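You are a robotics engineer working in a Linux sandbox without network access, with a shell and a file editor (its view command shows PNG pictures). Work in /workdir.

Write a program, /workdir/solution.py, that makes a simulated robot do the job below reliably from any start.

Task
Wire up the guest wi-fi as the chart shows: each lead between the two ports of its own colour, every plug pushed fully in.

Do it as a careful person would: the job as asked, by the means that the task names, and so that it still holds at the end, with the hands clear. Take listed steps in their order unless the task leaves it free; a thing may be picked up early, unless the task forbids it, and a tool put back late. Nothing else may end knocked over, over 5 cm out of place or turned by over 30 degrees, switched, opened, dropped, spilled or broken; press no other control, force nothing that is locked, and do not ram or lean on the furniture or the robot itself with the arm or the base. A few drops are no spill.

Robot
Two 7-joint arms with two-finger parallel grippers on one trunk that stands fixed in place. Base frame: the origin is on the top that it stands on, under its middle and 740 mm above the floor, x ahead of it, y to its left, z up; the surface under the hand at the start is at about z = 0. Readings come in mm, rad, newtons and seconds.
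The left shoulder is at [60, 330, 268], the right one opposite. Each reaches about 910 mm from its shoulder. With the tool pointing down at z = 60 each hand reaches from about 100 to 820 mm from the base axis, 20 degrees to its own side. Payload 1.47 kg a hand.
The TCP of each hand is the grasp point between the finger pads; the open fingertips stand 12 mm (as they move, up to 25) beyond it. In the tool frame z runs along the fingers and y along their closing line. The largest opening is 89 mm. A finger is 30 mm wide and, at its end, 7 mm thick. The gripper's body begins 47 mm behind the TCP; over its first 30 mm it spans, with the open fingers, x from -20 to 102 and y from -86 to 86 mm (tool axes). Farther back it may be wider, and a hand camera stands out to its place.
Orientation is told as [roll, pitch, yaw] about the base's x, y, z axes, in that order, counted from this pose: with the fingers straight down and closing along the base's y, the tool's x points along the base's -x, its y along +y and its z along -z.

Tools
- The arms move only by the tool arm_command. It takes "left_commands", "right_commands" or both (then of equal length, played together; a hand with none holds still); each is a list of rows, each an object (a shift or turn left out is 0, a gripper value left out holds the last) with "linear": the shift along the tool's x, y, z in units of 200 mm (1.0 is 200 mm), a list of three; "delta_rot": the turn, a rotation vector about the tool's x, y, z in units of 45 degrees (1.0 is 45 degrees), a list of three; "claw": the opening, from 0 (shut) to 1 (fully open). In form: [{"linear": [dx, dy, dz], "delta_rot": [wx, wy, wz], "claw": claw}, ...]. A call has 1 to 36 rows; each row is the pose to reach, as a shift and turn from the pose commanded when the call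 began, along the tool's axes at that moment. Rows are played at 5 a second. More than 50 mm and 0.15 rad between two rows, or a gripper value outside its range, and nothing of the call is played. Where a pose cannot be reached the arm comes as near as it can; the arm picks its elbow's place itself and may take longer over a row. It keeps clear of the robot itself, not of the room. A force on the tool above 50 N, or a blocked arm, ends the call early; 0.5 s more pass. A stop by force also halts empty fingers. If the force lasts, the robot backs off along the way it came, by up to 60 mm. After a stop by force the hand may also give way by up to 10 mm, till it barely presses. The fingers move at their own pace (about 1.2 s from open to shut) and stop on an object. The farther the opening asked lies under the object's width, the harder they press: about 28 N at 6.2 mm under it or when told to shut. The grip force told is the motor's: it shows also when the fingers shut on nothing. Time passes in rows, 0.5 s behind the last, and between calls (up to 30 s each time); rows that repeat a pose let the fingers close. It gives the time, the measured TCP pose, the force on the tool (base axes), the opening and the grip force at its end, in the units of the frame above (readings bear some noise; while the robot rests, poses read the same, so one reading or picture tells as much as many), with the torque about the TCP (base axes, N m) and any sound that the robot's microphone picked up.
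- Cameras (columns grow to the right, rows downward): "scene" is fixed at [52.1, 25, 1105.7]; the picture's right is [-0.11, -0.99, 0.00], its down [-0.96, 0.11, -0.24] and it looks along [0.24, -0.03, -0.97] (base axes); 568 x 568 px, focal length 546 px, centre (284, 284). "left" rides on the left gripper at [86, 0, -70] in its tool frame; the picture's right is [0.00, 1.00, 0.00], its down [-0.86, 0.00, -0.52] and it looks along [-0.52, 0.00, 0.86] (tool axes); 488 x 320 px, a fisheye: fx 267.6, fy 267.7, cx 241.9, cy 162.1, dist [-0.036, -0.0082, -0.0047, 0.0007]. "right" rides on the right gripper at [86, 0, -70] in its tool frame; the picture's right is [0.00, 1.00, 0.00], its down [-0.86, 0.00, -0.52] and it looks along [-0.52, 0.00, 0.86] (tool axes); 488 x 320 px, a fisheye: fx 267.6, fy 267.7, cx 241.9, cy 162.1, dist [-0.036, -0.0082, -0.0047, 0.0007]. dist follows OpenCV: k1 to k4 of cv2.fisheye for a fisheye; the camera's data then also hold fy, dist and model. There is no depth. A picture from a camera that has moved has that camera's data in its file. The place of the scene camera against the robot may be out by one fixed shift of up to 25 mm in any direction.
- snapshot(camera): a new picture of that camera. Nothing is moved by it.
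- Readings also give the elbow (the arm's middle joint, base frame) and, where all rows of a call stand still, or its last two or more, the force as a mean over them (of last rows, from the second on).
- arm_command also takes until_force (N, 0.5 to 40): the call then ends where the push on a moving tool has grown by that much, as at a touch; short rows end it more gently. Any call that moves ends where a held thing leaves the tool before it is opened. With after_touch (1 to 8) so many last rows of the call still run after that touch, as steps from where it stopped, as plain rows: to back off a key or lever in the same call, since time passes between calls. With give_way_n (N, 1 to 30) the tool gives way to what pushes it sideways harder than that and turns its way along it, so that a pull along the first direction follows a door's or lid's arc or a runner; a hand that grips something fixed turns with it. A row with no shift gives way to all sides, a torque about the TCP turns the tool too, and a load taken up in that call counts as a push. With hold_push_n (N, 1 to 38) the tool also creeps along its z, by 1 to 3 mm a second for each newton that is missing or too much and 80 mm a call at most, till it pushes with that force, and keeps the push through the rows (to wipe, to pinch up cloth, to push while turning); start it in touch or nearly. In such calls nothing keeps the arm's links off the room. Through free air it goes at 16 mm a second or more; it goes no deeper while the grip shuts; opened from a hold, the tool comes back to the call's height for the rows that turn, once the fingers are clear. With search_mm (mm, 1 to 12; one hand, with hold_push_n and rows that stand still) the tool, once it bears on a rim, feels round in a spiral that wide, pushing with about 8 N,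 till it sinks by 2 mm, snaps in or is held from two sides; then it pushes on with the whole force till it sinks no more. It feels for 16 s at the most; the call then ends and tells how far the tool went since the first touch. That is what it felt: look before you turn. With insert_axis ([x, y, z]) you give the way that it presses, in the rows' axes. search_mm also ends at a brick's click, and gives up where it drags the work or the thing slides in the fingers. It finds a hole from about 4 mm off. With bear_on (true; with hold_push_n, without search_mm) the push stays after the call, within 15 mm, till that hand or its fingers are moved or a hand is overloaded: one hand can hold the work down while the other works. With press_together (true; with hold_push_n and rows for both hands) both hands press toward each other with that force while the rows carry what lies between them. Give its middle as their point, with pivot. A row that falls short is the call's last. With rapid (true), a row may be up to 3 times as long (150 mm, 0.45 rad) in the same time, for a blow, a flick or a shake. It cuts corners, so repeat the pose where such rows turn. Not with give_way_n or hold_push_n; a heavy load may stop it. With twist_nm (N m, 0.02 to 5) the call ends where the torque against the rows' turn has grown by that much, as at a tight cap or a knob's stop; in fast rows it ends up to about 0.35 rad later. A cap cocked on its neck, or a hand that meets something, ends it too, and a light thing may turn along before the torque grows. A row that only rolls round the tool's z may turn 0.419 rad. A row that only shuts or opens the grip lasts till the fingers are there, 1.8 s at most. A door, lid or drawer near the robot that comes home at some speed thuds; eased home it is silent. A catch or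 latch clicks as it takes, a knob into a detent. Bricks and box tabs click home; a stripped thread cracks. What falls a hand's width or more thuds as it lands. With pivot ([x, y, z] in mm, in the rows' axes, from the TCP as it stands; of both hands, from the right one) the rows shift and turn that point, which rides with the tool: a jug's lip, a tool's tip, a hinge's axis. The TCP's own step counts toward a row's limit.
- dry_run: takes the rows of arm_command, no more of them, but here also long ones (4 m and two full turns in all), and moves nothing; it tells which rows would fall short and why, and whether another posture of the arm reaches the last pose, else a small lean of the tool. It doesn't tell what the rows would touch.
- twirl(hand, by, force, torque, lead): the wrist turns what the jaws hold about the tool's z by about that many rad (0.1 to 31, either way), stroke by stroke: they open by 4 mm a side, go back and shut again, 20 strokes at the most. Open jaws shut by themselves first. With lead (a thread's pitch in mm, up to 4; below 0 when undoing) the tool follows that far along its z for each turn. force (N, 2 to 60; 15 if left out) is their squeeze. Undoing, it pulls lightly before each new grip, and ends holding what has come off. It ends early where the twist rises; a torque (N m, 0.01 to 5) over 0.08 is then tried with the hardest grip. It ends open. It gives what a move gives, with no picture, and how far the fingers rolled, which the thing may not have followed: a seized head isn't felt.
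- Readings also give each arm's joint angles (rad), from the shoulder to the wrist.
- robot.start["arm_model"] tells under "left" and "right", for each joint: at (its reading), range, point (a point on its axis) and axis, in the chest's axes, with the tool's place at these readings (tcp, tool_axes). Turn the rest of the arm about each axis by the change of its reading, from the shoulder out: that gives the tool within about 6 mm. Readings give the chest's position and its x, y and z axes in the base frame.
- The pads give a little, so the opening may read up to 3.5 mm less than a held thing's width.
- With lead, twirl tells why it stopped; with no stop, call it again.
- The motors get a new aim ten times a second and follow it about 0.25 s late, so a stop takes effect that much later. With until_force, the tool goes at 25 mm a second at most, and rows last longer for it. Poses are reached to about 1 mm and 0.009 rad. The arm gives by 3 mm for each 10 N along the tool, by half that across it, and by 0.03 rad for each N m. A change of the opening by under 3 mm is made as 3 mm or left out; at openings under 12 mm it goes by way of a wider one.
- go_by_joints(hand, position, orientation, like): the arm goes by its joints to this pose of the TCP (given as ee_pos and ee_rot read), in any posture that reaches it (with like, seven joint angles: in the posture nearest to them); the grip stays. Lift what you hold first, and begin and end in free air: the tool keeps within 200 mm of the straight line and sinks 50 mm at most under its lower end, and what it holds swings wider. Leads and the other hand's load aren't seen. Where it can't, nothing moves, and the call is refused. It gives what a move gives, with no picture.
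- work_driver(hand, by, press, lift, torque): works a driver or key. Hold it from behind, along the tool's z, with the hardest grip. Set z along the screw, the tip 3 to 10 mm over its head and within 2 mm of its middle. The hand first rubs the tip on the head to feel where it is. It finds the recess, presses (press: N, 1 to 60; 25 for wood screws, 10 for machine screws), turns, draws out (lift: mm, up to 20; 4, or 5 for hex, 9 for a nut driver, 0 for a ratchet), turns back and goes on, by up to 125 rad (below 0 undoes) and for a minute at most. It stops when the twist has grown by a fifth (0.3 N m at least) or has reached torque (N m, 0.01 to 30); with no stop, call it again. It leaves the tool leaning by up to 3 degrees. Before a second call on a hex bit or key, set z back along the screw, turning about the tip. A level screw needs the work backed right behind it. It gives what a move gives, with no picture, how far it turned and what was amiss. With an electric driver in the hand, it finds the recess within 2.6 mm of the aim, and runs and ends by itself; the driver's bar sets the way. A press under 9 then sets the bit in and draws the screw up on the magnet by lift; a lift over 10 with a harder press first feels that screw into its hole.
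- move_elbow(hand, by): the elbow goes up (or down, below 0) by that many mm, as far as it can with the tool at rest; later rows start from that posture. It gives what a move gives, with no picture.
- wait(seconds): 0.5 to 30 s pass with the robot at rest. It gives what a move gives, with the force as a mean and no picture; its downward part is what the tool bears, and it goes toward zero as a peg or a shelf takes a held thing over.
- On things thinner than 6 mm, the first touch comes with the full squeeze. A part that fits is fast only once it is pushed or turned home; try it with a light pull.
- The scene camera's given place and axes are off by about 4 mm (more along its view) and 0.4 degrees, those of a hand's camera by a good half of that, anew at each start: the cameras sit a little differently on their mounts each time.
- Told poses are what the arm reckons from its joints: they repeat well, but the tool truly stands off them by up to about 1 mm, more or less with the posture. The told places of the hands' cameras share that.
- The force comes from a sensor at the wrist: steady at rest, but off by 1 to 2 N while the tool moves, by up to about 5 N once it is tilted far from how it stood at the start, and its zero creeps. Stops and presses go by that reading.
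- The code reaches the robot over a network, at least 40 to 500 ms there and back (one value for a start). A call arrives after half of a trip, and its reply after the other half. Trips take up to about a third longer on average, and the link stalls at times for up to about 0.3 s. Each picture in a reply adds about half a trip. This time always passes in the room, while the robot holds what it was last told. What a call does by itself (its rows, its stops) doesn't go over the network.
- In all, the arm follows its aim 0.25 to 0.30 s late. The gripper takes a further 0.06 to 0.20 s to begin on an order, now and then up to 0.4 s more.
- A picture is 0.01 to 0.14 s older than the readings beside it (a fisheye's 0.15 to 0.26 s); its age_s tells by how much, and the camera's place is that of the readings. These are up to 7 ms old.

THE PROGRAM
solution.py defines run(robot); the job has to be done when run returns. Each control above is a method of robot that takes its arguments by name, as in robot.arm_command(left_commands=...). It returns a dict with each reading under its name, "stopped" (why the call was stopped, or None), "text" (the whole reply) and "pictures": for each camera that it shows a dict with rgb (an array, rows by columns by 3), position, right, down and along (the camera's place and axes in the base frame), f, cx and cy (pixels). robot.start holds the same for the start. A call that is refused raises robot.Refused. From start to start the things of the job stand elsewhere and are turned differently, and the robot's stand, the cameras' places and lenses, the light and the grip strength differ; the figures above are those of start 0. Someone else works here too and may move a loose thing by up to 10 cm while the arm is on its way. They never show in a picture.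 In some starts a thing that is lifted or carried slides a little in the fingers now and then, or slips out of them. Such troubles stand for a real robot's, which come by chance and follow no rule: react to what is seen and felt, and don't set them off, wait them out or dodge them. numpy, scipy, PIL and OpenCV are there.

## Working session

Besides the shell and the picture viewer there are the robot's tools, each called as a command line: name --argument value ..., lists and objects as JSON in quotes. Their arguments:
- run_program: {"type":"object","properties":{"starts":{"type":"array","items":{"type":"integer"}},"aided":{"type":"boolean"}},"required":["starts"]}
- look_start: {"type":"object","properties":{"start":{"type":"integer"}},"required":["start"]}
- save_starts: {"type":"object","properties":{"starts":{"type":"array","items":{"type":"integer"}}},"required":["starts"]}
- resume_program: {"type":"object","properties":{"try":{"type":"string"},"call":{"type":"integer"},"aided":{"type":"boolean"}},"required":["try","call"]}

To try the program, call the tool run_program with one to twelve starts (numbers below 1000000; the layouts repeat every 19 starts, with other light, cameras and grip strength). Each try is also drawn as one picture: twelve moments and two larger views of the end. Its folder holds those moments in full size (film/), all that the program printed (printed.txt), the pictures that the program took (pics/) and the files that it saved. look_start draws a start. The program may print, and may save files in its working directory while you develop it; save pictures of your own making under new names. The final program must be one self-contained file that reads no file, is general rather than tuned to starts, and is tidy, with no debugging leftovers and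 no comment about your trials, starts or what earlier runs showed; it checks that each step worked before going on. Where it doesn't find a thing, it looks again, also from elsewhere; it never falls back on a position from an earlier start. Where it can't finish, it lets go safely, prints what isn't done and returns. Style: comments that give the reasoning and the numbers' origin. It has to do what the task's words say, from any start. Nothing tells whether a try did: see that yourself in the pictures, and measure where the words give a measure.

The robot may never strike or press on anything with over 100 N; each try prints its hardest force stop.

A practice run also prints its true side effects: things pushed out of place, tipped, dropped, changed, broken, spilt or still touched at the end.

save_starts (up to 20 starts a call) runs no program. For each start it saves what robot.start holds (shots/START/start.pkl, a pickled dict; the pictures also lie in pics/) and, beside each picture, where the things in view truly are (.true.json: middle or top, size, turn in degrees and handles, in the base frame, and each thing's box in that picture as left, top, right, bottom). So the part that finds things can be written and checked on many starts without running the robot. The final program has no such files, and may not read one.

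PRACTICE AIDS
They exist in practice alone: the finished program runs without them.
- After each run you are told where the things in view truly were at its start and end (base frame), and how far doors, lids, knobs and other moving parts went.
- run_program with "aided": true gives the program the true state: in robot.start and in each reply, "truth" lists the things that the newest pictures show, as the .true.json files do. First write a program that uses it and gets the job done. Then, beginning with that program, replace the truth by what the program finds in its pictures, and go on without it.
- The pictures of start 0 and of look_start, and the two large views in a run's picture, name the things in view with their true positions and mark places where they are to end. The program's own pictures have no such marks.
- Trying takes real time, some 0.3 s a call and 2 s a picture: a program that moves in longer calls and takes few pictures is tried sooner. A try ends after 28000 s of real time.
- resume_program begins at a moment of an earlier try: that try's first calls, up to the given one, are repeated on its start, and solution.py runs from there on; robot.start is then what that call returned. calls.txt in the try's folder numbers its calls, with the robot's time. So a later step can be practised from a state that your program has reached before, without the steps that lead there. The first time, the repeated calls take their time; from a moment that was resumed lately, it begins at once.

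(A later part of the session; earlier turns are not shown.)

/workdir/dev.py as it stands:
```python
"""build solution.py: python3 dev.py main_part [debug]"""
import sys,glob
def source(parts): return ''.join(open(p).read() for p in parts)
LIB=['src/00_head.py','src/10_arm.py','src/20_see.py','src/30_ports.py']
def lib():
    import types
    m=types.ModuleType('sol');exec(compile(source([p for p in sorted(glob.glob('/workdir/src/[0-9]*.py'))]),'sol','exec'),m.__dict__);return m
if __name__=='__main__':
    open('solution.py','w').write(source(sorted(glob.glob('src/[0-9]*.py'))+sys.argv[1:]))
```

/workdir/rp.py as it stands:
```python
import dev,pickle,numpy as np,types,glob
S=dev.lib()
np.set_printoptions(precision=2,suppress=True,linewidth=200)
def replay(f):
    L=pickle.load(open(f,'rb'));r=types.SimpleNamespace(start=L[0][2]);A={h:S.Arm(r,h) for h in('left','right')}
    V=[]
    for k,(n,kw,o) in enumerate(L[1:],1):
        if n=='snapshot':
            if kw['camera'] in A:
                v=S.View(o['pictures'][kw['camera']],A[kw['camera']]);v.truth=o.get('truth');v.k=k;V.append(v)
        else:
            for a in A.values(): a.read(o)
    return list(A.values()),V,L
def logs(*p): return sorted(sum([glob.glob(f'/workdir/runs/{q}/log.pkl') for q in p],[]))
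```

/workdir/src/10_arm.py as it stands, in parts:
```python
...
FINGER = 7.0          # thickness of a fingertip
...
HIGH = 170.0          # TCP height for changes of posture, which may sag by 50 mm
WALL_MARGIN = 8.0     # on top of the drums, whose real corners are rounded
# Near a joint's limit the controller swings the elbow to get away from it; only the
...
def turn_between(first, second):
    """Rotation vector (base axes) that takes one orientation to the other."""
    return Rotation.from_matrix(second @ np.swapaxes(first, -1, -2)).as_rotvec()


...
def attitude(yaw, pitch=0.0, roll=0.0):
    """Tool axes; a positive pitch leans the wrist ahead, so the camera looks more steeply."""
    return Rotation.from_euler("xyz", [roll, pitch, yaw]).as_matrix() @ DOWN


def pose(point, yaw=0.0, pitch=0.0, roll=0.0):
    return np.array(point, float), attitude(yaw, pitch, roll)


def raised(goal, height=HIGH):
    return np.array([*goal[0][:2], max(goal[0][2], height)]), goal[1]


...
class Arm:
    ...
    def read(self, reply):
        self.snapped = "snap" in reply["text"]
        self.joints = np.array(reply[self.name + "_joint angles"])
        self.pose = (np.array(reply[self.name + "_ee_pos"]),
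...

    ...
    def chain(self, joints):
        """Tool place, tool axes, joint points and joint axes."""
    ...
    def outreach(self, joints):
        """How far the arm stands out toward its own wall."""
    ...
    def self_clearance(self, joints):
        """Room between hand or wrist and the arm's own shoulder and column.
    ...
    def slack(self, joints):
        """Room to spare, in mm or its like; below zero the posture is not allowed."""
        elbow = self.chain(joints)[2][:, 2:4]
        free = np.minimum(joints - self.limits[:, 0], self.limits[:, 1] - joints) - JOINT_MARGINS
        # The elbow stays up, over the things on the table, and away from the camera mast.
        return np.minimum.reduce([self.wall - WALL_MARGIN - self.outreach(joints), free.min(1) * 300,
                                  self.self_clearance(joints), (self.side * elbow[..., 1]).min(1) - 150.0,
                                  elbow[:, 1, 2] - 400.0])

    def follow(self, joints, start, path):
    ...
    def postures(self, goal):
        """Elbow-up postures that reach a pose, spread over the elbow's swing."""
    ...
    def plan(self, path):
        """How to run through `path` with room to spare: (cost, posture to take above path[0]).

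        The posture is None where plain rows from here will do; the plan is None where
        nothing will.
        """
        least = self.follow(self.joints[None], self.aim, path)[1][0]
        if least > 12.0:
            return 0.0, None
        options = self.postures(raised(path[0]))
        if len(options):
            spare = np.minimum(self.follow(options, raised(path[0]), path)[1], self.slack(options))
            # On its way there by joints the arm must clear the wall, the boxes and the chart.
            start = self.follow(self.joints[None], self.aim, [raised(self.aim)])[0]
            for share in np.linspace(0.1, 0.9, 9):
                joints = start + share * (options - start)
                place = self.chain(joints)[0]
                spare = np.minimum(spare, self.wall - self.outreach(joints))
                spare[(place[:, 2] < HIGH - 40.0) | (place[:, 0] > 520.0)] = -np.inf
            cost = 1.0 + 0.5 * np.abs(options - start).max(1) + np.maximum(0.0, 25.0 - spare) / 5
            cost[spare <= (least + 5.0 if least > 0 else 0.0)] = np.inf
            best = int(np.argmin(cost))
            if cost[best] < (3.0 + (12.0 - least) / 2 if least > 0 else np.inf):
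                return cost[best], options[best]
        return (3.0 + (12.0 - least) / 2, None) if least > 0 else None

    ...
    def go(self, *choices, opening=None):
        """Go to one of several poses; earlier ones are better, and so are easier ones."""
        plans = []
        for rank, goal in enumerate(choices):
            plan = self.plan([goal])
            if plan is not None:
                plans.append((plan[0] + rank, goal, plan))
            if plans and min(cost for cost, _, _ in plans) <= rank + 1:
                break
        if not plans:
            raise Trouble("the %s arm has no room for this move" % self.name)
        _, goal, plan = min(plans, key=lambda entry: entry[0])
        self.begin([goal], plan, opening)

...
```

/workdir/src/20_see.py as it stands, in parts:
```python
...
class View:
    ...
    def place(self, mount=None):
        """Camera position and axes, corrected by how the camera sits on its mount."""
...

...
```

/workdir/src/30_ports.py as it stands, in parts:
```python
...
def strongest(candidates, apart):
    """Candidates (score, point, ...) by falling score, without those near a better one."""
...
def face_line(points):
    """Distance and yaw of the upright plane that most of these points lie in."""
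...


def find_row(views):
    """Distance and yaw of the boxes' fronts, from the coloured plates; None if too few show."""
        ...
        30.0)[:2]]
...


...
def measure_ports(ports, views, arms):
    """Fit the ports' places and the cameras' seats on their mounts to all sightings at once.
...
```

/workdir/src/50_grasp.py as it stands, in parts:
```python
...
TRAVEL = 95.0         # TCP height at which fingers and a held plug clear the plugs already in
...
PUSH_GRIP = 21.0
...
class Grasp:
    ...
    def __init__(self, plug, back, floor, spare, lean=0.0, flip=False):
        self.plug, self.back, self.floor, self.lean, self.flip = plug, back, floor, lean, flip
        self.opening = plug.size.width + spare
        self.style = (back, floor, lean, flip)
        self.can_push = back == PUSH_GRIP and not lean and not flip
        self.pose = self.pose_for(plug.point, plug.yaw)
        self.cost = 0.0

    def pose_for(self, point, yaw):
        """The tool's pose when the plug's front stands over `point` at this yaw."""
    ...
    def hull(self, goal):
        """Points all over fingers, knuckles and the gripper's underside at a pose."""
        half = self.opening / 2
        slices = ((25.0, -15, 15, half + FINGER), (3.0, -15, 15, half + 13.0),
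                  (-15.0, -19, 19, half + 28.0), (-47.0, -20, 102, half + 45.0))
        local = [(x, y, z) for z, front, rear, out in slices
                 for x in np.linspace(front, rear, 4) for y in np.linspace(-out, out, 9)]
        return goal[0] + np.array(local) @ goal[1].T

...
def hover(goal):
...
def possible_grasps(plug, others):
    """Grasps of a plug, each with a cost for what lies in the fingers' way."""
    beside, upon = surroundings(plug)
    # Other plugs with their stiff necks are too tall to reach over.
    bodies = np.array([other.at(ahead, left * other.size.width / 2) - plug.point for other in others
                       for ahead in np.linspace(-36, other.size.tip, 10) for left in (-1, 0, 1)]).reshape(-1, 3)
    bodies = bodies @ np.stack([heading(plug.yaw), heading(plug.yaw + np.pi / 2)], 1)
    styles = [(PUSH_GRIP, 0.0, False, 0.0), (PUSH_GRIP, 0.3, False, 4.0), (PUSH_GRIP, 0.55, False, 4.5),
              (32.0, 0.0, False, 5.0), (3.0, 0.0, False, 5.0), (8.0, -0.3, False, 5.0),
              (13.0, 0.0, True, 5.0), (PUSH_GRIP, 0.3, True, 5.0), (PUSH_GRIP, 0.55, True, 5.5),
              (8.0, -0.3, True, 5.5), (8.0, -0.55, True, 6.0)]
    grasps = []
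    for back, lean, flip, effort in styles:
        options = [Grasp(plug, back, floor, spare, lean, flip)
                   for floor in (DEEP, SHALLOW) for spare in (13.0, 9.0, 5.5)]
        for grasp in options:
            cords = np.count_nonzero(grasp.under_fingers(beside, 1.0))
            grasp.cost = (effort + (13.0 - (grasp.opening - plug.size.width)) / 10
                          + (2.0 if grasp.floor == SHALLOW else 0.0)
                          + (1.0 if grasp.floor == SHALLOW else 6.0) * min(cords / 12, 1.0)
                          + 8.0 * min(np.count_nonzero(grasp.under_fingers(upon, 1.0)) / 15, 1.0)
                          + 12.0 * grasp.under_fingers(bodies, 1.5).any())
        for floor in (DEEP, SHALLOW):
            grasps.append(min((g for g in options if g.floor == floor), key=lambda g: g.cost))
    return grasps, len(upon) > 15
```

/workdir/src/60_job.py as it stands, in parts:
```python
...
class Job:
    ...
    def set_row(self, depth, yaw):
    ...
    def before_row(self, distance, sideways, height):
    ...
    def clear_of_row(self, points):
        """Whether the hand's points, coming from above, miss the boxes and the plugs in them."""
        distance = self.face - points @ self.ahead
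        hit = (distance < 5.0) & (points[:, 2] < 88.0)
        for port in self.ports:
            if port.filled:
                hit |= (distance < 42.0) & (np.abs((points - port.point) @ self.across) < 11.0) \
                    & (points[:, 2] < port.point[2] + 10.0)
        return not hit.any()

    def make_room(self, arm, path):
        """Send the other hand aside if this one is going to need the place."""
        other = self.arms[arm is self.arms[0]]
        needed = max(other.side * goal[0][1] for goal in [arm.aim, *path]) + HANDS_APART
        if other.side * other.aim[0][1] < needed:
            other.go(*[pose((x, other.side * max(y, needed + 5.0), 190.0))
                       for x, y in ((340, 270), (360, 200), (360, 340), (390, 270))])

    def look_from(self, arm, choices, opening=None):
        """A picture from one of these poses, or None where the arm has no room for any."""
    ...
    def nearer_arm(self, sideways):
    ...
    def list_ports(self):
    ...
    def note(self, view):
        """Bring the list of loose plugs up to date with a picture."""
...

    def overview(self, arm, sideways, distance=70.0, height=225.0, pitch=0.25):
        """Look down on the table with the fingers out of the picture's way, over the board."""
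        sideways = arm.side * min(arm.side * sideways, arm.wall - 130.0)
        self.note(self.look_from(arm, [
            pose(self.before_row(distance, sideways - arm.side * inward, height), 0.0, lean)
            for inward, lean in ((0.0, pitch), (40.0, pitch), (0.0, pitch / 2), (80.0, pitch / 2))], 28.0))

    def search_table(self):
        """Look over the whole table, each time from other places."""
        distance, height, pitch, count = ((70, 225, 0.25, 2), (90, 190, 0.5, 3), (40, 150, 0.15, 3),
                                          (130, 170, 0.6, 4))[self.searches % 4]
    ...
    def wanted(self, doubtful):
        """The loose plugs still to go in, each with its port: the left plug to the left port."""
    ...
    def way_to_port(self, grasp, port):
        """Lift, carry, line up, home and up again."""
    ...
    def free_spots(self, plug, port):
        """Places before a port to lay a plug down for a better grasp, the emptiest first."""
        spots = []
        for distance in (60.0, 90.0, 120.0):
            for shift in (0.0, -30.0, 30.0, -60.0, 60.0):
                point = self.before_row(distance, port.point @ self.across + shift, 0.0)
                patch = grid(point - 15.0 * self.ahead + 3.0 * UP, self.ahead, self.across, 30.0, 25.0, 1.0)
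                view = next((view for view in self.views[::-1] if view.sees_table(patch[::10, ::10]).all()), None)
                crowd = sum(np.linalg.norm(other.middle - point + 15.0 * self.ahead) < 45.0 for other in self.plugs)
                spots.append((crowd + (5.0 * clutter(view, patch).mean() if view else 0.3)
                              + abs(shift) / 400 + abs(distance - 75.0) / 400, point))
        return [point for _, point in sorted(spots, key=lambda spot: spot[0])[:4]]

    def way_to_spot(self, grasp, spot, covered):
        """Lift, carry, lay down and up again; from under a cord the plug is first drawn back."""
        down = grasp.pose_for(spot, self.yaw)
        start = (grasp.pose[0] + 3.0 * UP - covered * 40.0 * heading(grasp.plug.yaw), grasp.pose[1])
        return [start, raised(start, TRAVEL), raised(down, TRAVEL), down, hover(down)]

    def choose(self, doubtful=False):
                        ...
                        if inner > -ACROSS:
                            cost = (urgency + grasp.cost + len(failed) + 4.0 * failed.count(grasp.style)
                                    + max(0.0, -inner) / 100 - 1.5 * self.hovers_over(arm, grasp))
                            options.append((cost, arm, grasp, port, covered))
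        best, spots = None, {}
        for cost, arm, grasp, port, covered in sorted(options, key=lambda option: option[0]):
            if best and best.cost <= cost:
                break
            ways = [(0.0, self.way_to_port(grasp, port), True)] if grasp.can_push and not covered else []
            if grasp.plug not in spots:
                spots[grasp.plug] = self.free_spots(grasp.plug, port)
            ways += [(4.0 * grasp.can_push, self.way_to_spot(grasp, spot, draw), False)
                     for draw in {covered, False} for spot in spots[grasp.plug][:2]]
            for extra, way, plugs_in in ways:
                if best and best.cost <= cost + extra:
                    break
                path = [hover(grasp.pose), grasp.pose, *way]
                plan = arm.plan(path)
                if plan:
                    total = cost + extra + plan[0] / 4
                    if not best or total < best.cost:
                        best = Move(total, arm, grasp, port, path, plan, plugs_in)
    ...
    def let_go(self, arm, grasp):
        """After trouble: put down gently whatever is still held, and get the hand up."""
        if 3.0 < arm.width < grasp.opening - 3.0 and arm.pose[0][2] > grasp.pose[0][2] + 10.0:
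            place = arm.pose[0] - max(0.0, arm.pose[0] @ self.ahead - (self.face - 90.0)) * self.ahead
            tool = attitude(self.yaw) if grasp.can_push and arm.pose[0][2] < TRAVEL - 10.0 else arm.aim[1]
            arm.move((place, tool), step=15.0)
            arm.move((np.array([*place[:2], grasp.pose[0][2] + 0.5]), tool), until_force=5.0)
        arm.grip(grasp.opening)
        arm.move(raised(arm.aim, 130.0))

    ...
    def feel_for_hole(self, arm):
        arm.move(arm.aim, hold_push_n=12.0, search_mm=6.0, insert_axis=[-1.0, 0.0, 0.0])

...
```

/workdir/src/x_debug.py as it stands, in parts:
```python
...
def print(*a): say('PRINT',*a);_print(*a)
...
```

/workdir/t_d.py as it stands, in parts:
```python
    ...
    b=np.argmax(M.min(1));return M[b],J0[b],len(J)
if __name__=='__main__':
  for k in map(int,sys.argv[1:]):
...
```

```bash
cd /workdir && python3 - <<'E'
def sub(f,a,b,n=1):
    s=open(f).read();assert s.count(a)>=1,(f,a);open(f,'w').write(s.replace(a,b) if n==0 else s.replace(a,b,n))
g='src/50_grasp.py'
sub(g,"self.can_push = back == PUSH_GRIP and not lean and not flip","self.can_push = back == PUSH_GRIP and not lean")
sub(g,'''        slices = ((25.0, -15, 15, half + FINGER), (3.0, -15, 15, half + 13.0),
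                  (-15.0, -19, 19, half + 28.0), (-47.0, -20, 102, half + 45.0))
''','''        slices = ((25.0, -15, 15, half + FINGER), (3.0, -15, 15, half + 13.0), (-15.0, -19, 19, half + 28.0),
                  (-47.0, -20, 35, half + 45.0), (-47.0, 35, 102, 30.0), (-110.0, -45, 102, 45.0))
''')
sub(g,'''    styles = [(PUSH_GRIP, 0.0, False, 0.0), (PUSH_GRIP, 0.3, False, 4.0), (PUSH_GRIP, 0.55, False, 4.5),
              (32.0, 0.0, False, 5.0), (3.0, 0.0, False, 5.0), (8.0, -0.3, False, 5.0),
              (13.0, 0.0, True, 5.0), (PUSH_GRIP, 0.3, True, 5.0), (PUSH_GRIP, 0.55, True, 5.5),
              (8.0, -0.3, True, 5.5), (8.0, -0.55, True, 6.0)]
''','''    styles = [(PUSH_GRIP, 0.0, False, 0.0), (PUSH_GRIP, 0.0, True, 0.0),
              (PUSH_GRIP, 0.25, False, 4.2), (PUSH_GRIP, 0.25, True, 4.2), (PUSH_GRIP, 0.5, False, 4.6),
              (PUSH_GRIP, 0.75, False, 5.5), (8.0, -0.3, True, 4.4), (8.0, -0.55, True, 5.5),
              (32.0, 0.0, False, 5.0), (32.0, 0.0, True, 5.0), (3.0, 0.0, False, 5.0), (3.0, 0.0, True, 5.0)]
''')
a='src/10_arm.py'
sub(a,'''        elbow = self.chain(joints)[2][:, 2:4]
''','''        points = self.chain(joints)[2]
''')
sub(a,'''        # The elbow stays up, over the things on the table, and away from the camera mast.
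        return np.minimum.reduce([self.wall - WALL_MARGIN - self.outreach(joints), free.min(1) * 300,
                                  self.self_clearance(joints), (self.side * elbow[..., 1]).min(1) - 150.0,
                                  elbow[:, 1, 2] - 400.0])
''','''        # The elbow stays up and away from the camera mast, the wrist short of the chart.
        return np.minimum.reduce([self.wall - WALL_MARGIN - self.outreach(joints), free.min(1) * 300,
                                  self.self_clearance(joints), (self.side * points[:, 2:4, 1]).min(1) - 150.0,
                                  points[:, 3, 2] - 400.0, CHART - points[:, 5, 0]])
''')
sub(a,"WALL_MARGIN = 8.0 ","CHART = 520.0         # up to here the hand stays clear of the chart behind the boxes\nWALL_MARGIN = 8.0 ")
sub(a,"(place[:, 0] > 520.0)","(place[:, 0] > CHART)")
sub(a,"plans.append((plan[0] + rank, goal, plan))","""swing = np.linalg.norm(turn_between(self.aim[1], goal[1]))
                plans.append((plan[0] + rank + 2.0 * (swing > 2.0), goal, plan))""")
j='src/60_job.py'
sub(j,'''        hit = (distance < 5.0) & (points[:, 2] < 88.0)
''','''        hit = (distance < 5.0) & (points[:, 2] < 88.0)
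''')
sub(j,'''            other.go(*[pose((x, other.side * max(y, needed + 5.0), 190.0))
                       for x, y in ((340, 270), (360, 200), (360, 340), (390, 270))])
''','''            other.go(*[pose((x, other.side * max(y, needed + 5.0), 190.0), yaw)
                       for x, y in ((340, 270), (360, 200), (360, 340), (390, 270)) for yaw in (0.0, np.pi)])
''')
sub(j,'''    def overview(self, arm, sideways, distance=70.0, height=225.0, pitch=0.25):
        """Look down on the table with the fingers out of the picture's way, over the board."""
        sideways = arm.side * min(arm.side * sideways, arm.wall - 130.0)
        self.note(self.look_from(arm, [
            pose(self.before_row(distance, sideways - arm.side * inward, height), 0.0, lean)
            for inward, lean in ((0.0, pitch), (40.0, pitch), (0.0, pitch / 2), (80.0, pitch / 2))], 28.0))
''','''    def overview(self, arm, sideways, distance=70.0, height=225.0, pitch=0.25):
        """Look down on the table, toward the board or from over it, whichever is easier."""
        sideways = arm.side * min(arm.side * sideways, arm.wall - 130.0)
        choices = []
        for inward, lean in ((0.0, pitch), (40.0, pitch), (0.0, pitch / 2), (80.0, pitch / 2)):
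            y = sideways - arm.side * inward
            choices += [pose(self.before_row(distance, y, height), 0.0, lean),
                        pose(self.before_row(distance + 35.0, y, height), np.pi, 0.25 - lean / 2)]
        self.note(self.look_from(arm, choices, 28.0))
''')
sub(j,'''        for distance in (60.0, 90.0, 120.0):
            for shift in (0.0, -30.0, 30.0, -60.0, 60.0):
''','''        # From 90 mm on, the camera clears the boxes whichever way round the hand is turned.
        for distance in (95.0, 110.0):
            for shift in np.linspace(-100.0, 100.0, 11):
''')
sub(j,"+ abs(shift) / 400 + abs(distance - 75.0) / 400, point))","+ abs(shift) / 400 + distance / 400, point))")
sub(j,'''    def way_to_spot(self, grasp, spot, covered):''','''    def way_to_spot(self, grasp, spot, yaw, covered):''')
sub(j,"down = grasp.pose_for(spot, self.yaw)","down = grasp.pose_for(spot, yaw)")
sub(j,"raised(down, TRAVEL), down, hover(down)]","raised(down, TRAVEL), down, raised(down, 130.0)]")
sub(j,'''            ways = [(0.0, self.way_to_port(grasp, port), True)] if grasp.can_push and not covered else []
''','''            if not len(arm.postures(grasp.pose)):
                continue
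            ways = [(0.0, self.way_to_port(grasp, port), True)] if grasp.can_push and not covered else []
''')
sub(j,'''            ways += [(4.0 * grasp.can_push, self.way_to_spot(grasp, spot, draw), False)
                     for draw in {covered, False} for spot in spots[grasp.plug][:2]]
''','''            yaws = np.clip([self.yaw, grasp.plug.yaw], grasp.plug.yaw - 2.0, grasp.plug.yaw + 2.0)
            ways += [(4.0 * grasp.can_push, self.way_to_spot(grasp, spot, yaw, draw), False)
                     for draw in sorted({False, covered}, reverse=True) for spot in spots[grasp.plug] for yaw in yaws]
''')
sub(j,"tool = attitude(self.yaw) if grasp.can_push and arm.pose[0][2] < TRAVEL - 10.0 else arm.aim[1]",
 "tool = grasp.pose_for(place, self.yaw)[1] if arm.pose[0][2] < TRAVEL - 10.0 and grasp.can_push else arm.aim[1]")
sub(j,"(self.face - 90.0))","(self.face - 120.0))")
sub(j,"insert_axis=[-1.0, 0.0, 0.0])","insert_axis=(arm.aim[1].T @ self.ahead).tolist())")
sub(j,"for _, point in sorted(spots, key=lambda spot: spot[0])[:4]]","for _, point in strongest([(-cost, point) for cost, point in spots], 30.0)[:3]]")
E
time python3 t_c.py
```

```text
007_start1 10 [499, 691] [4, 3, 5, 5, 4, 4, 4, 2, 2, 3]
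    green [332. 102.] 5 180 0.1s ('left', (21.0, 1.3, 0.0, False), 28.0, 0.0, 3.5, True)
    green [321. 222.] 7 280 0.2s ('left', (21.0, 1.3, 0.0, True), 28.0, 0.0, 0.0, True)
    yellow [286.  21.] -14 0 0.3s ('left', (21.0, 1.3, 0.0, True), 28.0, 0.0, 2.0, True)
    yellow [315. 138.] -13 100 0.2s ('left', (21.0, 1.3, 0.0, True), 28.0, 0.0, 2.2, True)
    blue [ 379. -140.] 31 -235 1.8s None
    blue [306. -21.] 32 -75 0.2s ('right', (21.0, 1.3, 0.0, True), 28.0, 0.0, 2.2, True)
    red [ 268. -274.] -5 -395 0.4s ('right', (21.0, 1.3, 0.25, True), 25.0, 4.2, 0.0, False)
    red [ 279. -115.] -5 -145 0.2s ('right', (21.0, 1.3, 0.0, True), 25.0, 0.0, 1.9, True)
    white [ 272. -541.] 9 -475 0.2s ('right', (21.0, 1.3, 0.0, False), 30.0, 0.0, 1.3, True)
    white [ 250. -414.] 8 -295 0.6s ('right', (21.0, 1.3, 0.25, True), 26.0, 4.2, 2.5, False)
007_start11 10 [695, 496] [2, 2, 4, 3, 4, 5, 4, 5, 5, 3]
    green [294. 413.] 4 379 0.2s ('left', (21.0, 1.3, 0.0, True), 28.0, 0.0, 5.6, True)
    green [287. 531.] 5 479 0.1s ('left', (21.0, 1.3, 0.0, False), 28.0, 0.0, 0.0, True)
    yellow [384. 154.] 3 200 0.1s ('left', (21.0, 1.3, 0.0, False), 28.0, 0.0, 3.5, True)
    yellow [378. 272.] 4 300 0.2s ('left', (21.0, 4.8, 0.0, False), 28.0, 2.0, 8.5, True)
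    blue [367. -39.] 18 -35 0.2s ('right', (21.0, 1.3, 0.0, False), 28.0, 0.0, 3.7, True)
    blue [320.  93.] 19 125 0.2s ('left', (21.0, 1.3, 0.0, True), 28.0, 0.0, 1.8, True)
    red [222. -59.] -7 -195 0.2s ('right', (21.0, 1.3, 0.0, True), 25.0, 0.0, 3.6, True)
    red [242.  98.] -9 55 0.2s ('left', (21.0, 4.8, 0.0, True), 25.0, 3.0, 1.9, True)
    white [ 242. -224.] -2 -95 0.4s ('right', (21.0, 1.3, 0.25, True), 26.0, 4.2, 0.0, False)
    white [246. -93.] -1 -95 0.1s ('right', (21.0, 1.3, 0.0, True), 26.0, 0.0, 0.0, True)
008_start0 10 [596, 590] [3, 3, 4, 4, 5, 5, 3, 5, 5, 2]
    green [322. 319.] 17 280 0.2s ('left', (21.0, 1.3, 0.0, True), 28.0, 0.0, 3.1, True)
    green [287. 432.] 17 380 0.2s ('left', (21.0, 1.3, 0.0, True), 28.0, 0.0, 5.6, True)
    yellow [312. 132.] 12 100 0.1s ('left', (21.0, 1.3, 0.0, False), 28.0, 0.0, 0.0, True)
    yellow [287. 248.] 15 200 0.2s ('left', (21.0, 1.3, 0.0, True), 24.0, 0.4, 6.5, True)
    blue [ 354. -159.] -2 -135 0.1s ('right', (21.0, 1.3, 0.0, False), 28.0, 0.0, 3.6, True)
    blue [360. -19.] -2 25 0.1s ('left', (21.0, 1.3, 0.0, False), 28.0, 0.0, 0.0, True)
    red [ 340. -213.] -7 -295 1.3s ('right', (21.0, 1.3, 0.0, False), 25.0, 0.0, 4.7, False)
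    red [367. -57.] -5 -45 0.1s ('left', (21.0, 1.3, 0.0, False), 25.0, 0.0, 0.0, True)
    white [ 357. -487.] -6 -375 0.1s ('right', (21.0, 1.3, 0.0, False), 30.0, 0.0, 4.4, True)
    white [ 372. -359.] -7 -195 0.1s ('right', (21.0, 1.3, 0.0, False), 26.0, 0.0, 7.5, True)
008_start13 10 [495, 693] [4, 3, 6, 1, 4, 1, 3, 3, 1, 2]
    green [286. 177.] 15 179 0.1s ('left', (21.0, 4.8, 0.0, True), 28.0, 4.6, 0.0, True)
    green [257. 291.] 14 279 0.2s ('left', (21.0, 1.3, 0.25, True), 28.0, 4.2, 0.0, False)
    yellow [335.  45.] -17 0 0.2s ('left', (21.0, 1.3, 0.0, False), 28.0, 0.0, 3.7, True)
    yellow [371. 158.] -16 99 2.7s None
    blue [ 295. -154.] -14 -235 0.2s ('right', (21.0, 1.3, 0.0, True), 28.0, 0.0, 1.8, True)
    blue [326. -19.] -13 -75 0.2s ('right', (21.0, 1.3, 0.0, False), 28.0, 0.0, 3.4, True)
    red [ 337. -241.] -12 -395 0.1s ('right', (21.0, 1.3, 0.0, False), 25.0, 0.0, 5.5, True)
    red [369. -87.] -12 -145 0.1s ('right', (21.0, 1.3, 0.0, False), 25.0, 0.0, 3.5, True)
    white [ 325. -540.] 38 -475 0.2s ('right', (21.0, 1.3, 0.0, False), 30.0, 0.0, 1.5, True)
    white [ 245. -440.] 36 -295 0.6s ('right', (21.0, 1.3, 0.25, False), 26.0, 4.2, 3.0, False)
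008_start14 10 [596, 590] [3, 2, 4, 3, 5, 3, 3, 5, 2, 4]
    green [336. 316.] 31 280 0.1s ('left', (21.0, 1.3, 0.0, False), 28.0, 0.0, 4.5, True)
    green [276. 418.] 31 380 0.5s ('left', (21.0, 1.3, 0.25, True), 28.0, 4.2, 2.3, False)
    yellow [257.  34.] 8 100 0.1s ('left', (21.0, 4.8, 0.0, False), 28.0, 3.0, 0.0, True)
    yellow [233. 152.] 14 200 0.1s ('left', (21.0, 1.3, 0.0, False), 28.0, 0.0, 0.0, True)
    blue [299. -59.] -28 -135 0.1s ('right', (21.0, 1.3, 0.0, False), 28.0, 0.0, 0.0, True)
    blue [362.  66.] -26 25 0.5s ('right', (21.0, 1.3, 0.0, False), 28.0, 0.0, 0.0, True)
    red [ 265. -155.] -22 -295 0.2s ('right', (21.0, 1.3, 0.0, True), 25.0, 0.0, 2.8, True)
    red [323.  -9.] -21 -45 0.1s ('right', (21.0, 1.3, 0.0, False), 25.0, 0.0, 0.0, True)
    white [ 316. -342.] -27 -375 0.2s ('right', (21.0, 1.3, 0.0, True), 30.0, 0.0, 4.3, True)
    white [ 373. -229.] -29 -195 0.1s ('right', (21.0, 1.3, 0.0, False), 26.0, 0.0, 0.0, True)
008_start17 10 [492, 692] [4, 3, 4, 5, 4, 3, 4, 2, 1, 2]
    green [326.  77.] -17 180 0.1s ('left', (21.0, 1.3, 0.0, False), 28.0, 0.0, 3.3, True)
    green [362. 191.] -16 280 2.8s None
    yellow [275. -64.] 28 0 0.2s ('right', (21.0, 4.8, 0.0, True), 28.0, 3.0, 2.1, True)
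    yellow [217.  41.] 29 100 0.3s ('left', (21.0, 4.8, 0.0, False), 28.0, 3.0, 4.1, True)
    blue [ 311. -120.] -26 -235 0.1s ('right', (21.0, 1.3, 0.0, True), 28.0, 0.0, 0.0, True)
    blue [370.   8.] -24 -75 0.2s ('right', (21.0, 1.3, 0.0, False), 28.0, 0.0, 3.4, True)
    red [ 377. -354.] 7 -396 0.1s ('right', (21.0, 1.3, 0.0, False), 25.0, 0.0, 7.5, True)
    red [ 357. -197.] 8 -145 0.1s ('right', (21.0, 1.3, 0.0, False), 25.0, 0.0, 3.7, True)
    white [ 256. -484.] 35 -476 0.1s ('right', (21.0, 1.3, 0.0, False), 30.0, 0.0, 0.0, True)
    white [ 182. -379.] 34 -296 0.2s None
008_start2 10 [695, 494] [3, 2, 3, 3, 4, 5, 4, 5, 3, 6]
    green [258. 423.] -33 380 0.3s ('left', (21.0, 1.3, 0.25, False), 28.0, 4.2, 1.3, False)
    green [324. 521.] -35 480 0.2s ('left', (21.0, 1.3, 0.0, False), 28.0, 0.0, 1.5, True)
    yellow [280. 223.] -33 199 0.5s ('left', (21.0, 1.3, 0.0, True), 20.5, 0.8, 6.4, True)
    yellow [344. 328.] -32 300 0.1s ('left', (21.0, 1.3, 0.0, False), 28.0, 0.0, 5.2, True)
    blue [324.  64.] 11 -35 0.2s ('left', (21.0, 1.3, 0.0, False), 28.0, 0.0, 3.5, True)
    blue [297. 183.] 11 124 0.2s ('left', (21.0, 1.3, 0.0, True), 28.0, 0.0, 1.9, True)
    red [ 260. -159.] -27 -195 7.5s None
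    red [335. -20.] -26 54 0.2s ('left', (21.0, 1.3, 0.0, False), 25.0, 0.0, 3.8, True)
    white [ 236. -223.] -10 -275 2.5s None
    white [265. -99.] -13 -95 0.9s ('left', (21.0, 1.3, 0.0, True), 26.0, 0.0, 1.9, True)
008_start3 10 [494, 695] [4, 3, 4, 5, 5, 4, 3, 3, 2, 3]
    green [235.  71.] 3 180 0.2s ('left', (21.0, 4.8, 0.0, True), 28.0, 3.0, 2.0, True)
    green [227. 192.] 4 280 0.7s ('left', (21.0, 1.3, 0.25, True), 28.0, 4.2, 2.2, False)
    yellow [317. -66.] -31 0 0.2s ('right', (21.0, 1.3, 0.0, True), 28.0, 0.0, 1.7, True)
    yellow [376.  39.] -30 100 0.5s ('right', (21.0, 1.3, 0.0, False), 28.0, 0.0, 3.1, True)
    blue [ 337. -159.] -10 -235 0.1s ('right', (21.0, 1.3, 0.0, False), 28.0, 0.0, 3.5, True)
    blue [357. -19.] -5 -75 0.2s ('right', (21.0, 1.3, 0.0, False), 24.0, 0.4, 3.5, True)
    red [ 374. -354.] 5 -395 0.1s ('right', (21.0, 1.3, 0.0, False), 25.0, 0.0, 4.2, True)
    red [ 363. -195.] 5 -145 0.1s ('right', (21.0, 1.3, 0.0, False), 25.0, 0.0, 3.7, True)
    white [ 334. -559.] 12 -474 0.1s ('right', (21.0, 1.3, 0.0, False), 30.0, 0.0, 0.0, True)
    white [ 308. -433.] 10 -295 0.3s ('right', (21.0, 1.3, 0.0, True), 26.0, 0.0, 2.6, True)
008_start4 10 [598, 597] [3, 1, 4, 6, 4, 4, 4, 3, 3, 2]
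    green [373. 193.] 15 280 0.1s ('left', (21.0, 1.3, 0.0, False), 28.0, 0.0, 6.0, True)
    green [345. 312.] 13 380 0.6s ('left', (21.0, 1.3, 0.0, False), 28.0, 0.0, 2.4, False)
    yellow [298. 131.] -3 100 0.2s ('left', (21.0, 4.8, 0.0, False), 28.0, 4.6, 1.2, True)
    yellow [294. 253.] 0 200 0.2s ('left', (21.0, 1.3, 0.0, False), 28.0, 0.0, 5.5, True)
    blue [352.  -4.] -7 -135 0.1s ('right', (21.0, 1.3, 0.0, False), 28.0, 0.0, 4.4, True)
    blue [369. 134.] -6 25 0.1s ('left', (21.0, 1.3, 0.0, False), 28.0, 0.0, 1.2, True)
    red [ 262. -148.] -5 -295 4.6s ('right', (21.0, 1.3, 0.25, True), 25.0, 4.2, 6.0, False)
    red [276.   8.] -10 -45 0.3s ('left', (21.0, 1.3, 0.0, False), 25.0, 0.0, 1.3, True)
    white [ 303. -419.] -36 -375 0.2s ('right', (21.0, 1.3, 0.0, True), 30.0, 0.0, 5.8, True)
    white [ 377. -315.] -37 -195 0.8s ('right', (32.0, 1.3, 0.0, False), 26.0, 5.0, 5.7, False)
008_start9 10 [590, 589] [3, 3, 3, 4, 5, 4, 4, 3, 2, 5]
    green [317. 332.] -6 280 0.3s ('left', (21.0, 1.3, 0.0, True), 28.0, 0.0, 4.2, True)
    green [328. 451.] -5 379 0.1s ('left', (21.0, 1.3, 0.0, False), 28.0, 0.0, 2.9, True)
    yellow [264.  32.] 17 100 0.2s ('left', (21.0, 1.3, 0.0, True), 28.0, 0.0, 1.8, True)
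    yellow [226. 146.] 19 200 0.1s ('left', (21.0, 4.8, 0.0, True), 28.0, 3.0, 0.0, True)
    blue [299. -28.] -8 -134 0.2s ('right', (21.0, 1.3, 0.0, False), 28.0, 0.0, 1.4, True)
    blue [324. 108.] -8 26 0.1s ('left', (21.0, 1.3, 0.0, False), 28.0, 0.0, 3.6, True)
    red [ 380. -264.] 24 -294 0.3s ('right', (21.0, 1.3, 0.0, False), 25.0, 0.0, 5.3, False)
    red [ 311. -120.] 25 -44 0.2s ('right', (21.0, 1.3, 0.0, False), 25.0, 0.0, 1.5, True)
    white [ 283. -311.] -28 -374 0.2s ('right', (21.0, 4.8, 0.25, False), 30.0, 7.2, 1.5, False)
    white [ 346. -197.] -30 -194 0.1s ('right', (21.0, 1.3, 0.0, False), 26.0, 0.0, 0.0, True)
real	1m40.686s
user	1m46.650s
sys	0m1.646s
```

```bash
cd /workdir && cat > t_e.py <<'E'
from rp import *
import sys,t_d
def job(f):
    arms,V,L=replay(f)
    j=S.Job(types.SimpleNamespace(start=L[0][2]));j.arms=arms
    j.views=[v for v in V if v.opening>80 and v.tool[0][2]<195]
    j.set_row(*S.find_row(j.views[:2]));j.list_ports();S.measure_ports(j.ports,j.views,arms);j.set_row(*S.face_line([p.point for p in j.ports]))
    for a in arms:a.aim=a.pose
    j.views=[v for v in V if v not in j.views]
    for v in j.views: j.note(v)
    return j
if __name__=='__main__':
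  for run,col,y in (('007_start1','blue',-140),('008_start13','yellow',158),('008_start17','white',-379),('008_start2','red',-159),('008_start2','white',-223)):
    j=job(logs(run)[0])
    p,port=min([w for w in j.wanted(False) if w[0].colour==col],key=lambda w:abs(w[0].point[1]-y))
    a=j.nearer_arm(y);sp=j.free_spots(p,port)
    print(run,col,p.point.round(),[s.round() for s in sp],a.pose[0],a.joints)
    for g in S.possible_grasps(p,[])[0][::2]:
        r0=t_d.run(a,[S.hover(g.pose),g.pose]);r=t_d.run(a,[S.hover(g.pose),g.pose,*j.way_to_spot(g,sp[0],p.yaw,False)])
        F=lambda r:r and [(t_d.N[i],round(r[0][i])) for i in np.argsort(r[0])[:3]]
        print('   ',g.style,j.clear_of_row(g.hull(g.pose)),len(a.postures(g.pose)),F(r0),F(r))
E
python3 t_e.py
```

```text
007_start1 blue [ 379. -140.    0.] [array([ 319., -235.,    0.]), array([ 319., -275.,    0.]), array([ 319., -315.,    0.])] [ 319.8 -330.2  189.8] [-0.4  -0.78  0.37  2.76  0.27  1.14  2.9 ]
    (21.0, 1.3, 0.0, False) True 0 [('j7', -84), ('j4', 127), ('ely', 145)] [('j7', -84), ('j4', 30), ('self', 54)]
    (21.0, 1.3, 0.0, True) False 62 [('j4', 127), ('ely', 145), ('self', 152)] [('j4', 33), ('self', 34), ('wall', 121)]
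    (21.0, 1.3, 0.25, False) False 20 [('j7', -13), ('self', 94), ('elz', 123)] [('j7', -85), ('self', 79), ('j4', 100)]
    (21.0, 1.3, 0.25, True) False 62 [('elz', 145), ('ely', 150), ('self', 173)] [('j4', 101), ('self', 102), ('ely', 113)]
    (21.0, 1.3, 0.5, False) False 21 [('j7', 28), ('elz', 70), ('self', 147)] [('ely', -33), ('self', 17), ('j7', 30)]
    (21.0, 1.3, 0.75, False) False 12 [('j7', 29), ('elz', 29), ('ely', 176)] [('elz', 13), ('j7', 16), ('self', 40)]
    (8.0, 1.3, -0.3, True) False 61 [('j4', 52), ('self', 54), ('elz', 128)] [('j4', -33), ('self', -8), ('elz', 77)]
    (8.0, 1.3, -0.55, True) True 50 [('j4', -29), ('self', -14), ('elz', 90)] [('wall', -999), ('self', -999), ('ely', -999)]
    (32.0, 1.3, 0.0, False) True 1 [('j7', -84), ('j4', 115), ('self', 142)] [('j7', -84), ('j4', 19), ('self', 44)]
    (32.0, 1.3, 0.0, True) False 64 [('j4', 115), ('self', 141), ('ely', 149)] [('j4', 23), ('self', 24), ('elz', 112)]
    (3.0, 1.3, 0.0, False) False 19 [('j7', -84), ('ely', 138), ('j4', 146)] [('j7', -84), ('j4', 48), ('self', 70)]
    (3.0, 1.3, 0.0, True) False 62 [('ely', 145), ('j4', 146), ('self', 146)] [('j4', 49), ('self', 51), ('elz', 138)]
008_start13 yellow [371. 158.   0.] [array([319.,  99.,   0.]), array([319., 139.,   0.]), array([319., 199.,   0.])] [330.1 289.4 190.1] [-0.69 -0.91  0.74  2.7   0.59  1.26  2.75]
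    (21.0, 1.3, 0.0, False) True 10 [('j7', -13), ('wall', -9), ('j4', 110)] [('j7', -13), ('wall', 10), ('j4', 104)]
    (21.0, 1.3, 0.0, True) False 65 [('wall', 48), ('self', 80), ('j4', 110)] [('wall', 45), ('self', 67), ('j4', 103)]
    (21.0, 1.3, 0.25, False) True 14 [('j7', -21), ('ely', 20), ('self', 68)] [('j7', -38), ('wall', 42), ('ely', 132)]
    (21.0, 1.3, 0.25, True) False 62 [('wall', 49), ('elz', 150), ('self', 154)] [('wall', 49), ('self', 135), ('ely', 145)]
    (21.0, 1.3, 0.5, False) False 14 [('j7', 8), ('wall', 15), ('elz', 110)] [('j7', 8), ('wall', 15), ('self', 85)]
    (21.0, 1.3, 0.75, False) False 15 [('wall', 26), ('j7', 32), ('elz', 63)] [('wall', 25), ('j7', 32), ('elz', 63)]
    (8.0, 1.3, -0.3, True) True 13 [('wall', -125), ('self', 20), ('j4', 52)] [('wall', -999), ('self', -999), ('ely', -999)]
    (8.0, 1.3, -0.55, True) True 23 [('self', -32), ('j4', -25), ('wall', 20)] [('wall', -999), ('self', -999), ('ely', -999)]
    (32.0, 1.3, 0.0, False) True 12 [('j7', -9), ('wall', -6), ('j4', 99)] [('j7', -9), ('wall', -6), ('j4', 94)]
    (32.0, 1.3, 0.0, True) False 65 [('wall', 49), ('self', 71), ('j4', 99)] [('wall', 45), ('self', 60), ('j4', 94)]
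    (3.0, 1.3, 0.0, False) True 22 [('j7', -18), ('wall', 19), ('j4', 129)] [('j7', -18), ('wall', 19), ('j4', 120)]
    (3.0, 1.3, 0.0, True) False 64 [('wall', 48), ('self', 106), ('j4', 128)] [('wall', 46), ('self', 81), ('j4', 120)]
008_start17 white [ 182. -379.    0.] [array([ 320., -296.,    0.]), array([ 320., -256.,    0.]), array([ 305., -336.,    0.])] [ 330.3 -289.6  190. ] [-0.53 -0.81  0.61  2.71  0.46  1.19  2.88]
    (21.0, 1.3, 0.0, False) True 0 [('wall', -999), ('self', -999), ('ely', -999)] [('wall', -999), ('self', -999), ('ely', -999)]
    (21.0, 1.3, 0.0, True) True 0 [('wall', -999), ('self', -999), ('ely', -999)] [('wall', -999), ('self', -999), ('ely', -999)]
    (21.0, 1.3, 0.25, False) True 0 [('self', -59), ('j4', -58), ('elz', 16)] [('self', -59), ('j4', -58), ('j7', -29)]
    (21.0, 1.3, 0.25, True) True 0 [('self', -50), ('j4', -50), ('elz', -7)] [('self', -50), ('j4', -50), ('elz', -27)]
    (21.0, 1.3, 0.5, False) True 0 [('self', -12), ('j4', -6), ('j7', 57)] [('j7', -30), ('self', -27), ('j4', -3)]
    (21.0, 1.3, 0.75, False) True 0 [('self', -8), ('j7', -7), ('j4', 55)] [('j7', -39), ('self', -7), ('j4', 57)]
    (8.0, 1.3, -0.3, True) True 0 [('wall', -999), ('self', -999), ('ely', -999)] [('wall', -999), ('self', -999), ('ely', -999)]
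    (8.0, 1.3, -0.55, True) True 0 [('ely', -92), ('j4', -91), ('self', -84)] [('wall', -999), ('self', -999), ('ely', -999)]
    (32.0, 1.3, 0.0, False) True 0 [('wall', -999), ('self', -999), ('ely', -999)] [('wall', -999), ('self', -999), ('ely', -999)]
    (32.0, 1.3, 0.0, True) True 0 [('wall', -999), ('self', -999), ('ely', -999)] [('wall', -999), ('self', -999), ('ely', -999)]
    (3.0, 1.3, 0.0, False) True 0 [('elz', -123), ('j4', -123), ('self', -78)] [('elz', -125), ('j4', -124), ('self', -76)]
    (3.0, 1.3, 0.0, True) True 0 [('j4', -123), ('elz', -123), ('self', -78)] [('elz', -125), ('j4', -124), ('self', -76)]
008_start2 red [ 260. -159.    0.] [array([ 319., -195.,    0.]), array([ 319., -235.,    0.]), array([ 319., -155.,    0.])] [ 219.2 -224.3  170.5] [ 0.41 -1.09  0.17  2.97  0.15  1.26 -2.46]
    (21.0, 1.3, 0.0, False) True 31 [('wall', 21), ('self', 23), ('j4', 36)] [('wall', 21), ('self', 23), ('j4', 36)]
    (21.0, 1.3, 0.0, True) True 31 [('wall', 21), ('self', 24), ('j4', 36)] [('wall', 21), ('self', 24), ('j4', 36)]
    (21.0, 1.3, 0.25, False) True 38 [('wall', 49), ('self', 50), ('j4', 69)] [('wall', 46), ('self', 51), ('j4', 69)]
    (21.0, 1.3, 0.25, True) True 38 [('wall', 49), ('self', 53), ('j4', 69)] [('wall', 46), ('self', 55), ('j4', 69)]
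    (21.0, 1.3, 0.5, False) True 46 [('wall', 49), ('j7', 53), ('self', 66)] [('wall', 46), ('j7', 46), ('self', 65)]
    (21.0, 1.3, 0.75, False) True 19 [('wall', 39), ('j7', 40), ('self', 66)] [('wall', 30), ('j7', 33), ('self', 64)]
    (8.0, 1.3, -0.3, True) True 6 [('self', -43), ('elz', 28), ('j4', 31)] [('self', -53), ('elz', -6), ('wall', 40)]
    (8.0, 1.3, -0.55, True) True 7 [('self', -47), ('wall', -16), ('j4', 26)] [('self', -55), ('elz', -24), ('wall', 10)]
    (32.0, 1.3, 0.0, False) True 26 [('wall', 17), ('self', 18), ('j4', 34)] [('wall', 17), ('self', 18), ('j4', 34)]
    (32.0, 1.3, 0.0, True) True 26 [('wall', 17), ('self', 18), ('j4', 34)] [('wall', 17), ('self', 18), ('j4', 34)]
    (3.0, 1.3, 0.0, False) True 37 [('wall', 28), ('self', 30), ('j4', 41)] [('wall', 28), ('self', 30), ('j4', 41)]
    (3.0, 1.3, 0.0, True) True 37 [('wall', 28), ('self', 30), ('j4', 41)] [('wall', 28), ('self', 30), ('j4', 41)]
008_start2 white [ 236. -223.    0.] [array([ 319., -275.,    0.]), array([ 319., -315.,    0.]), array([ 319., -235.,    0.])] [ 219.2 -224.3  170.5] [ 0.41 -1.09  0.17  2.97  0.15  1.26 -2.46]
    (21.0, 1.3, 0.0, False) True 0 [('j4', -27), ('self', -26), ('wall', 17)] [('j4', -31), ('j7', -24), ('self', -21)]
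    (21.0, 1.3, 0.0, True) True 0 [('j4', -27), ('self', -26), ('wall', 17)] [('j4', -27), ('self', -26), ('wall', 17)]
    (21.0, 1.3, 0.25, False) True 11 [('wall', 15), ('self', 18), ('j7', 21)] [('wall', -13), ('j7', -10), ('j4', 21)]
    (21.0, 1.3, 0.25, True) True 24 [('j4', 26), ('self', 32), ('wall', 49)] [('j4', 26), ('self', 32), ('wall', 43)]
    (21.0, 1.3, 0.5, False) True 19 [('wall', -1), ('j7', 1), ('self', 41)] [('j7', -33), ('self', 37), ('wall', 46)]
    (21.0, 1.3, 0.75, False) True 8 [('j7', -17), ('wall', 43), ('self', 60)] [('j7', -29), ('wall', -3), ('self', 14)]
    (8.0, 1.3, -0.3, True) True 0 [('wall', -102), ('elz', -100), ('j4', -79)] [('wall', -102), ('elz', -100), ('j4', -79)]
    (8.0, 1.3, -0.55, True) True 0 [('wall', -999), ('self', -999), ('ely', -999)] [('wall', -999), ('self', -999), ('ely', -999)]
    (32.0, 1.3, 0.0, False) True 0 [('j4', -35), ('self', -35), ('wall', 5)] [('j4', -36), ('j7', -35), ('self', -33)]
    (32.0, 1.3, 0.0, True) True 0 [('j4', -34), ('self', -34), ('wall', 5)] [('j4', -34), ('self', -34), ('wall', 5)]
    (3.0, 1.3, 0.0, False) True 0 [('j4', -15), ('self', -13), ('j7', 14)] [('j4', -21), ('wall', -12), ('j7', -2)]
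    (3.0, 1.3, 0.0, True) True 0 [('j4', -14), ('self', -11), ('wall', 34)] [('j4', -14), ('self', -11), ('wall', 34)]
```

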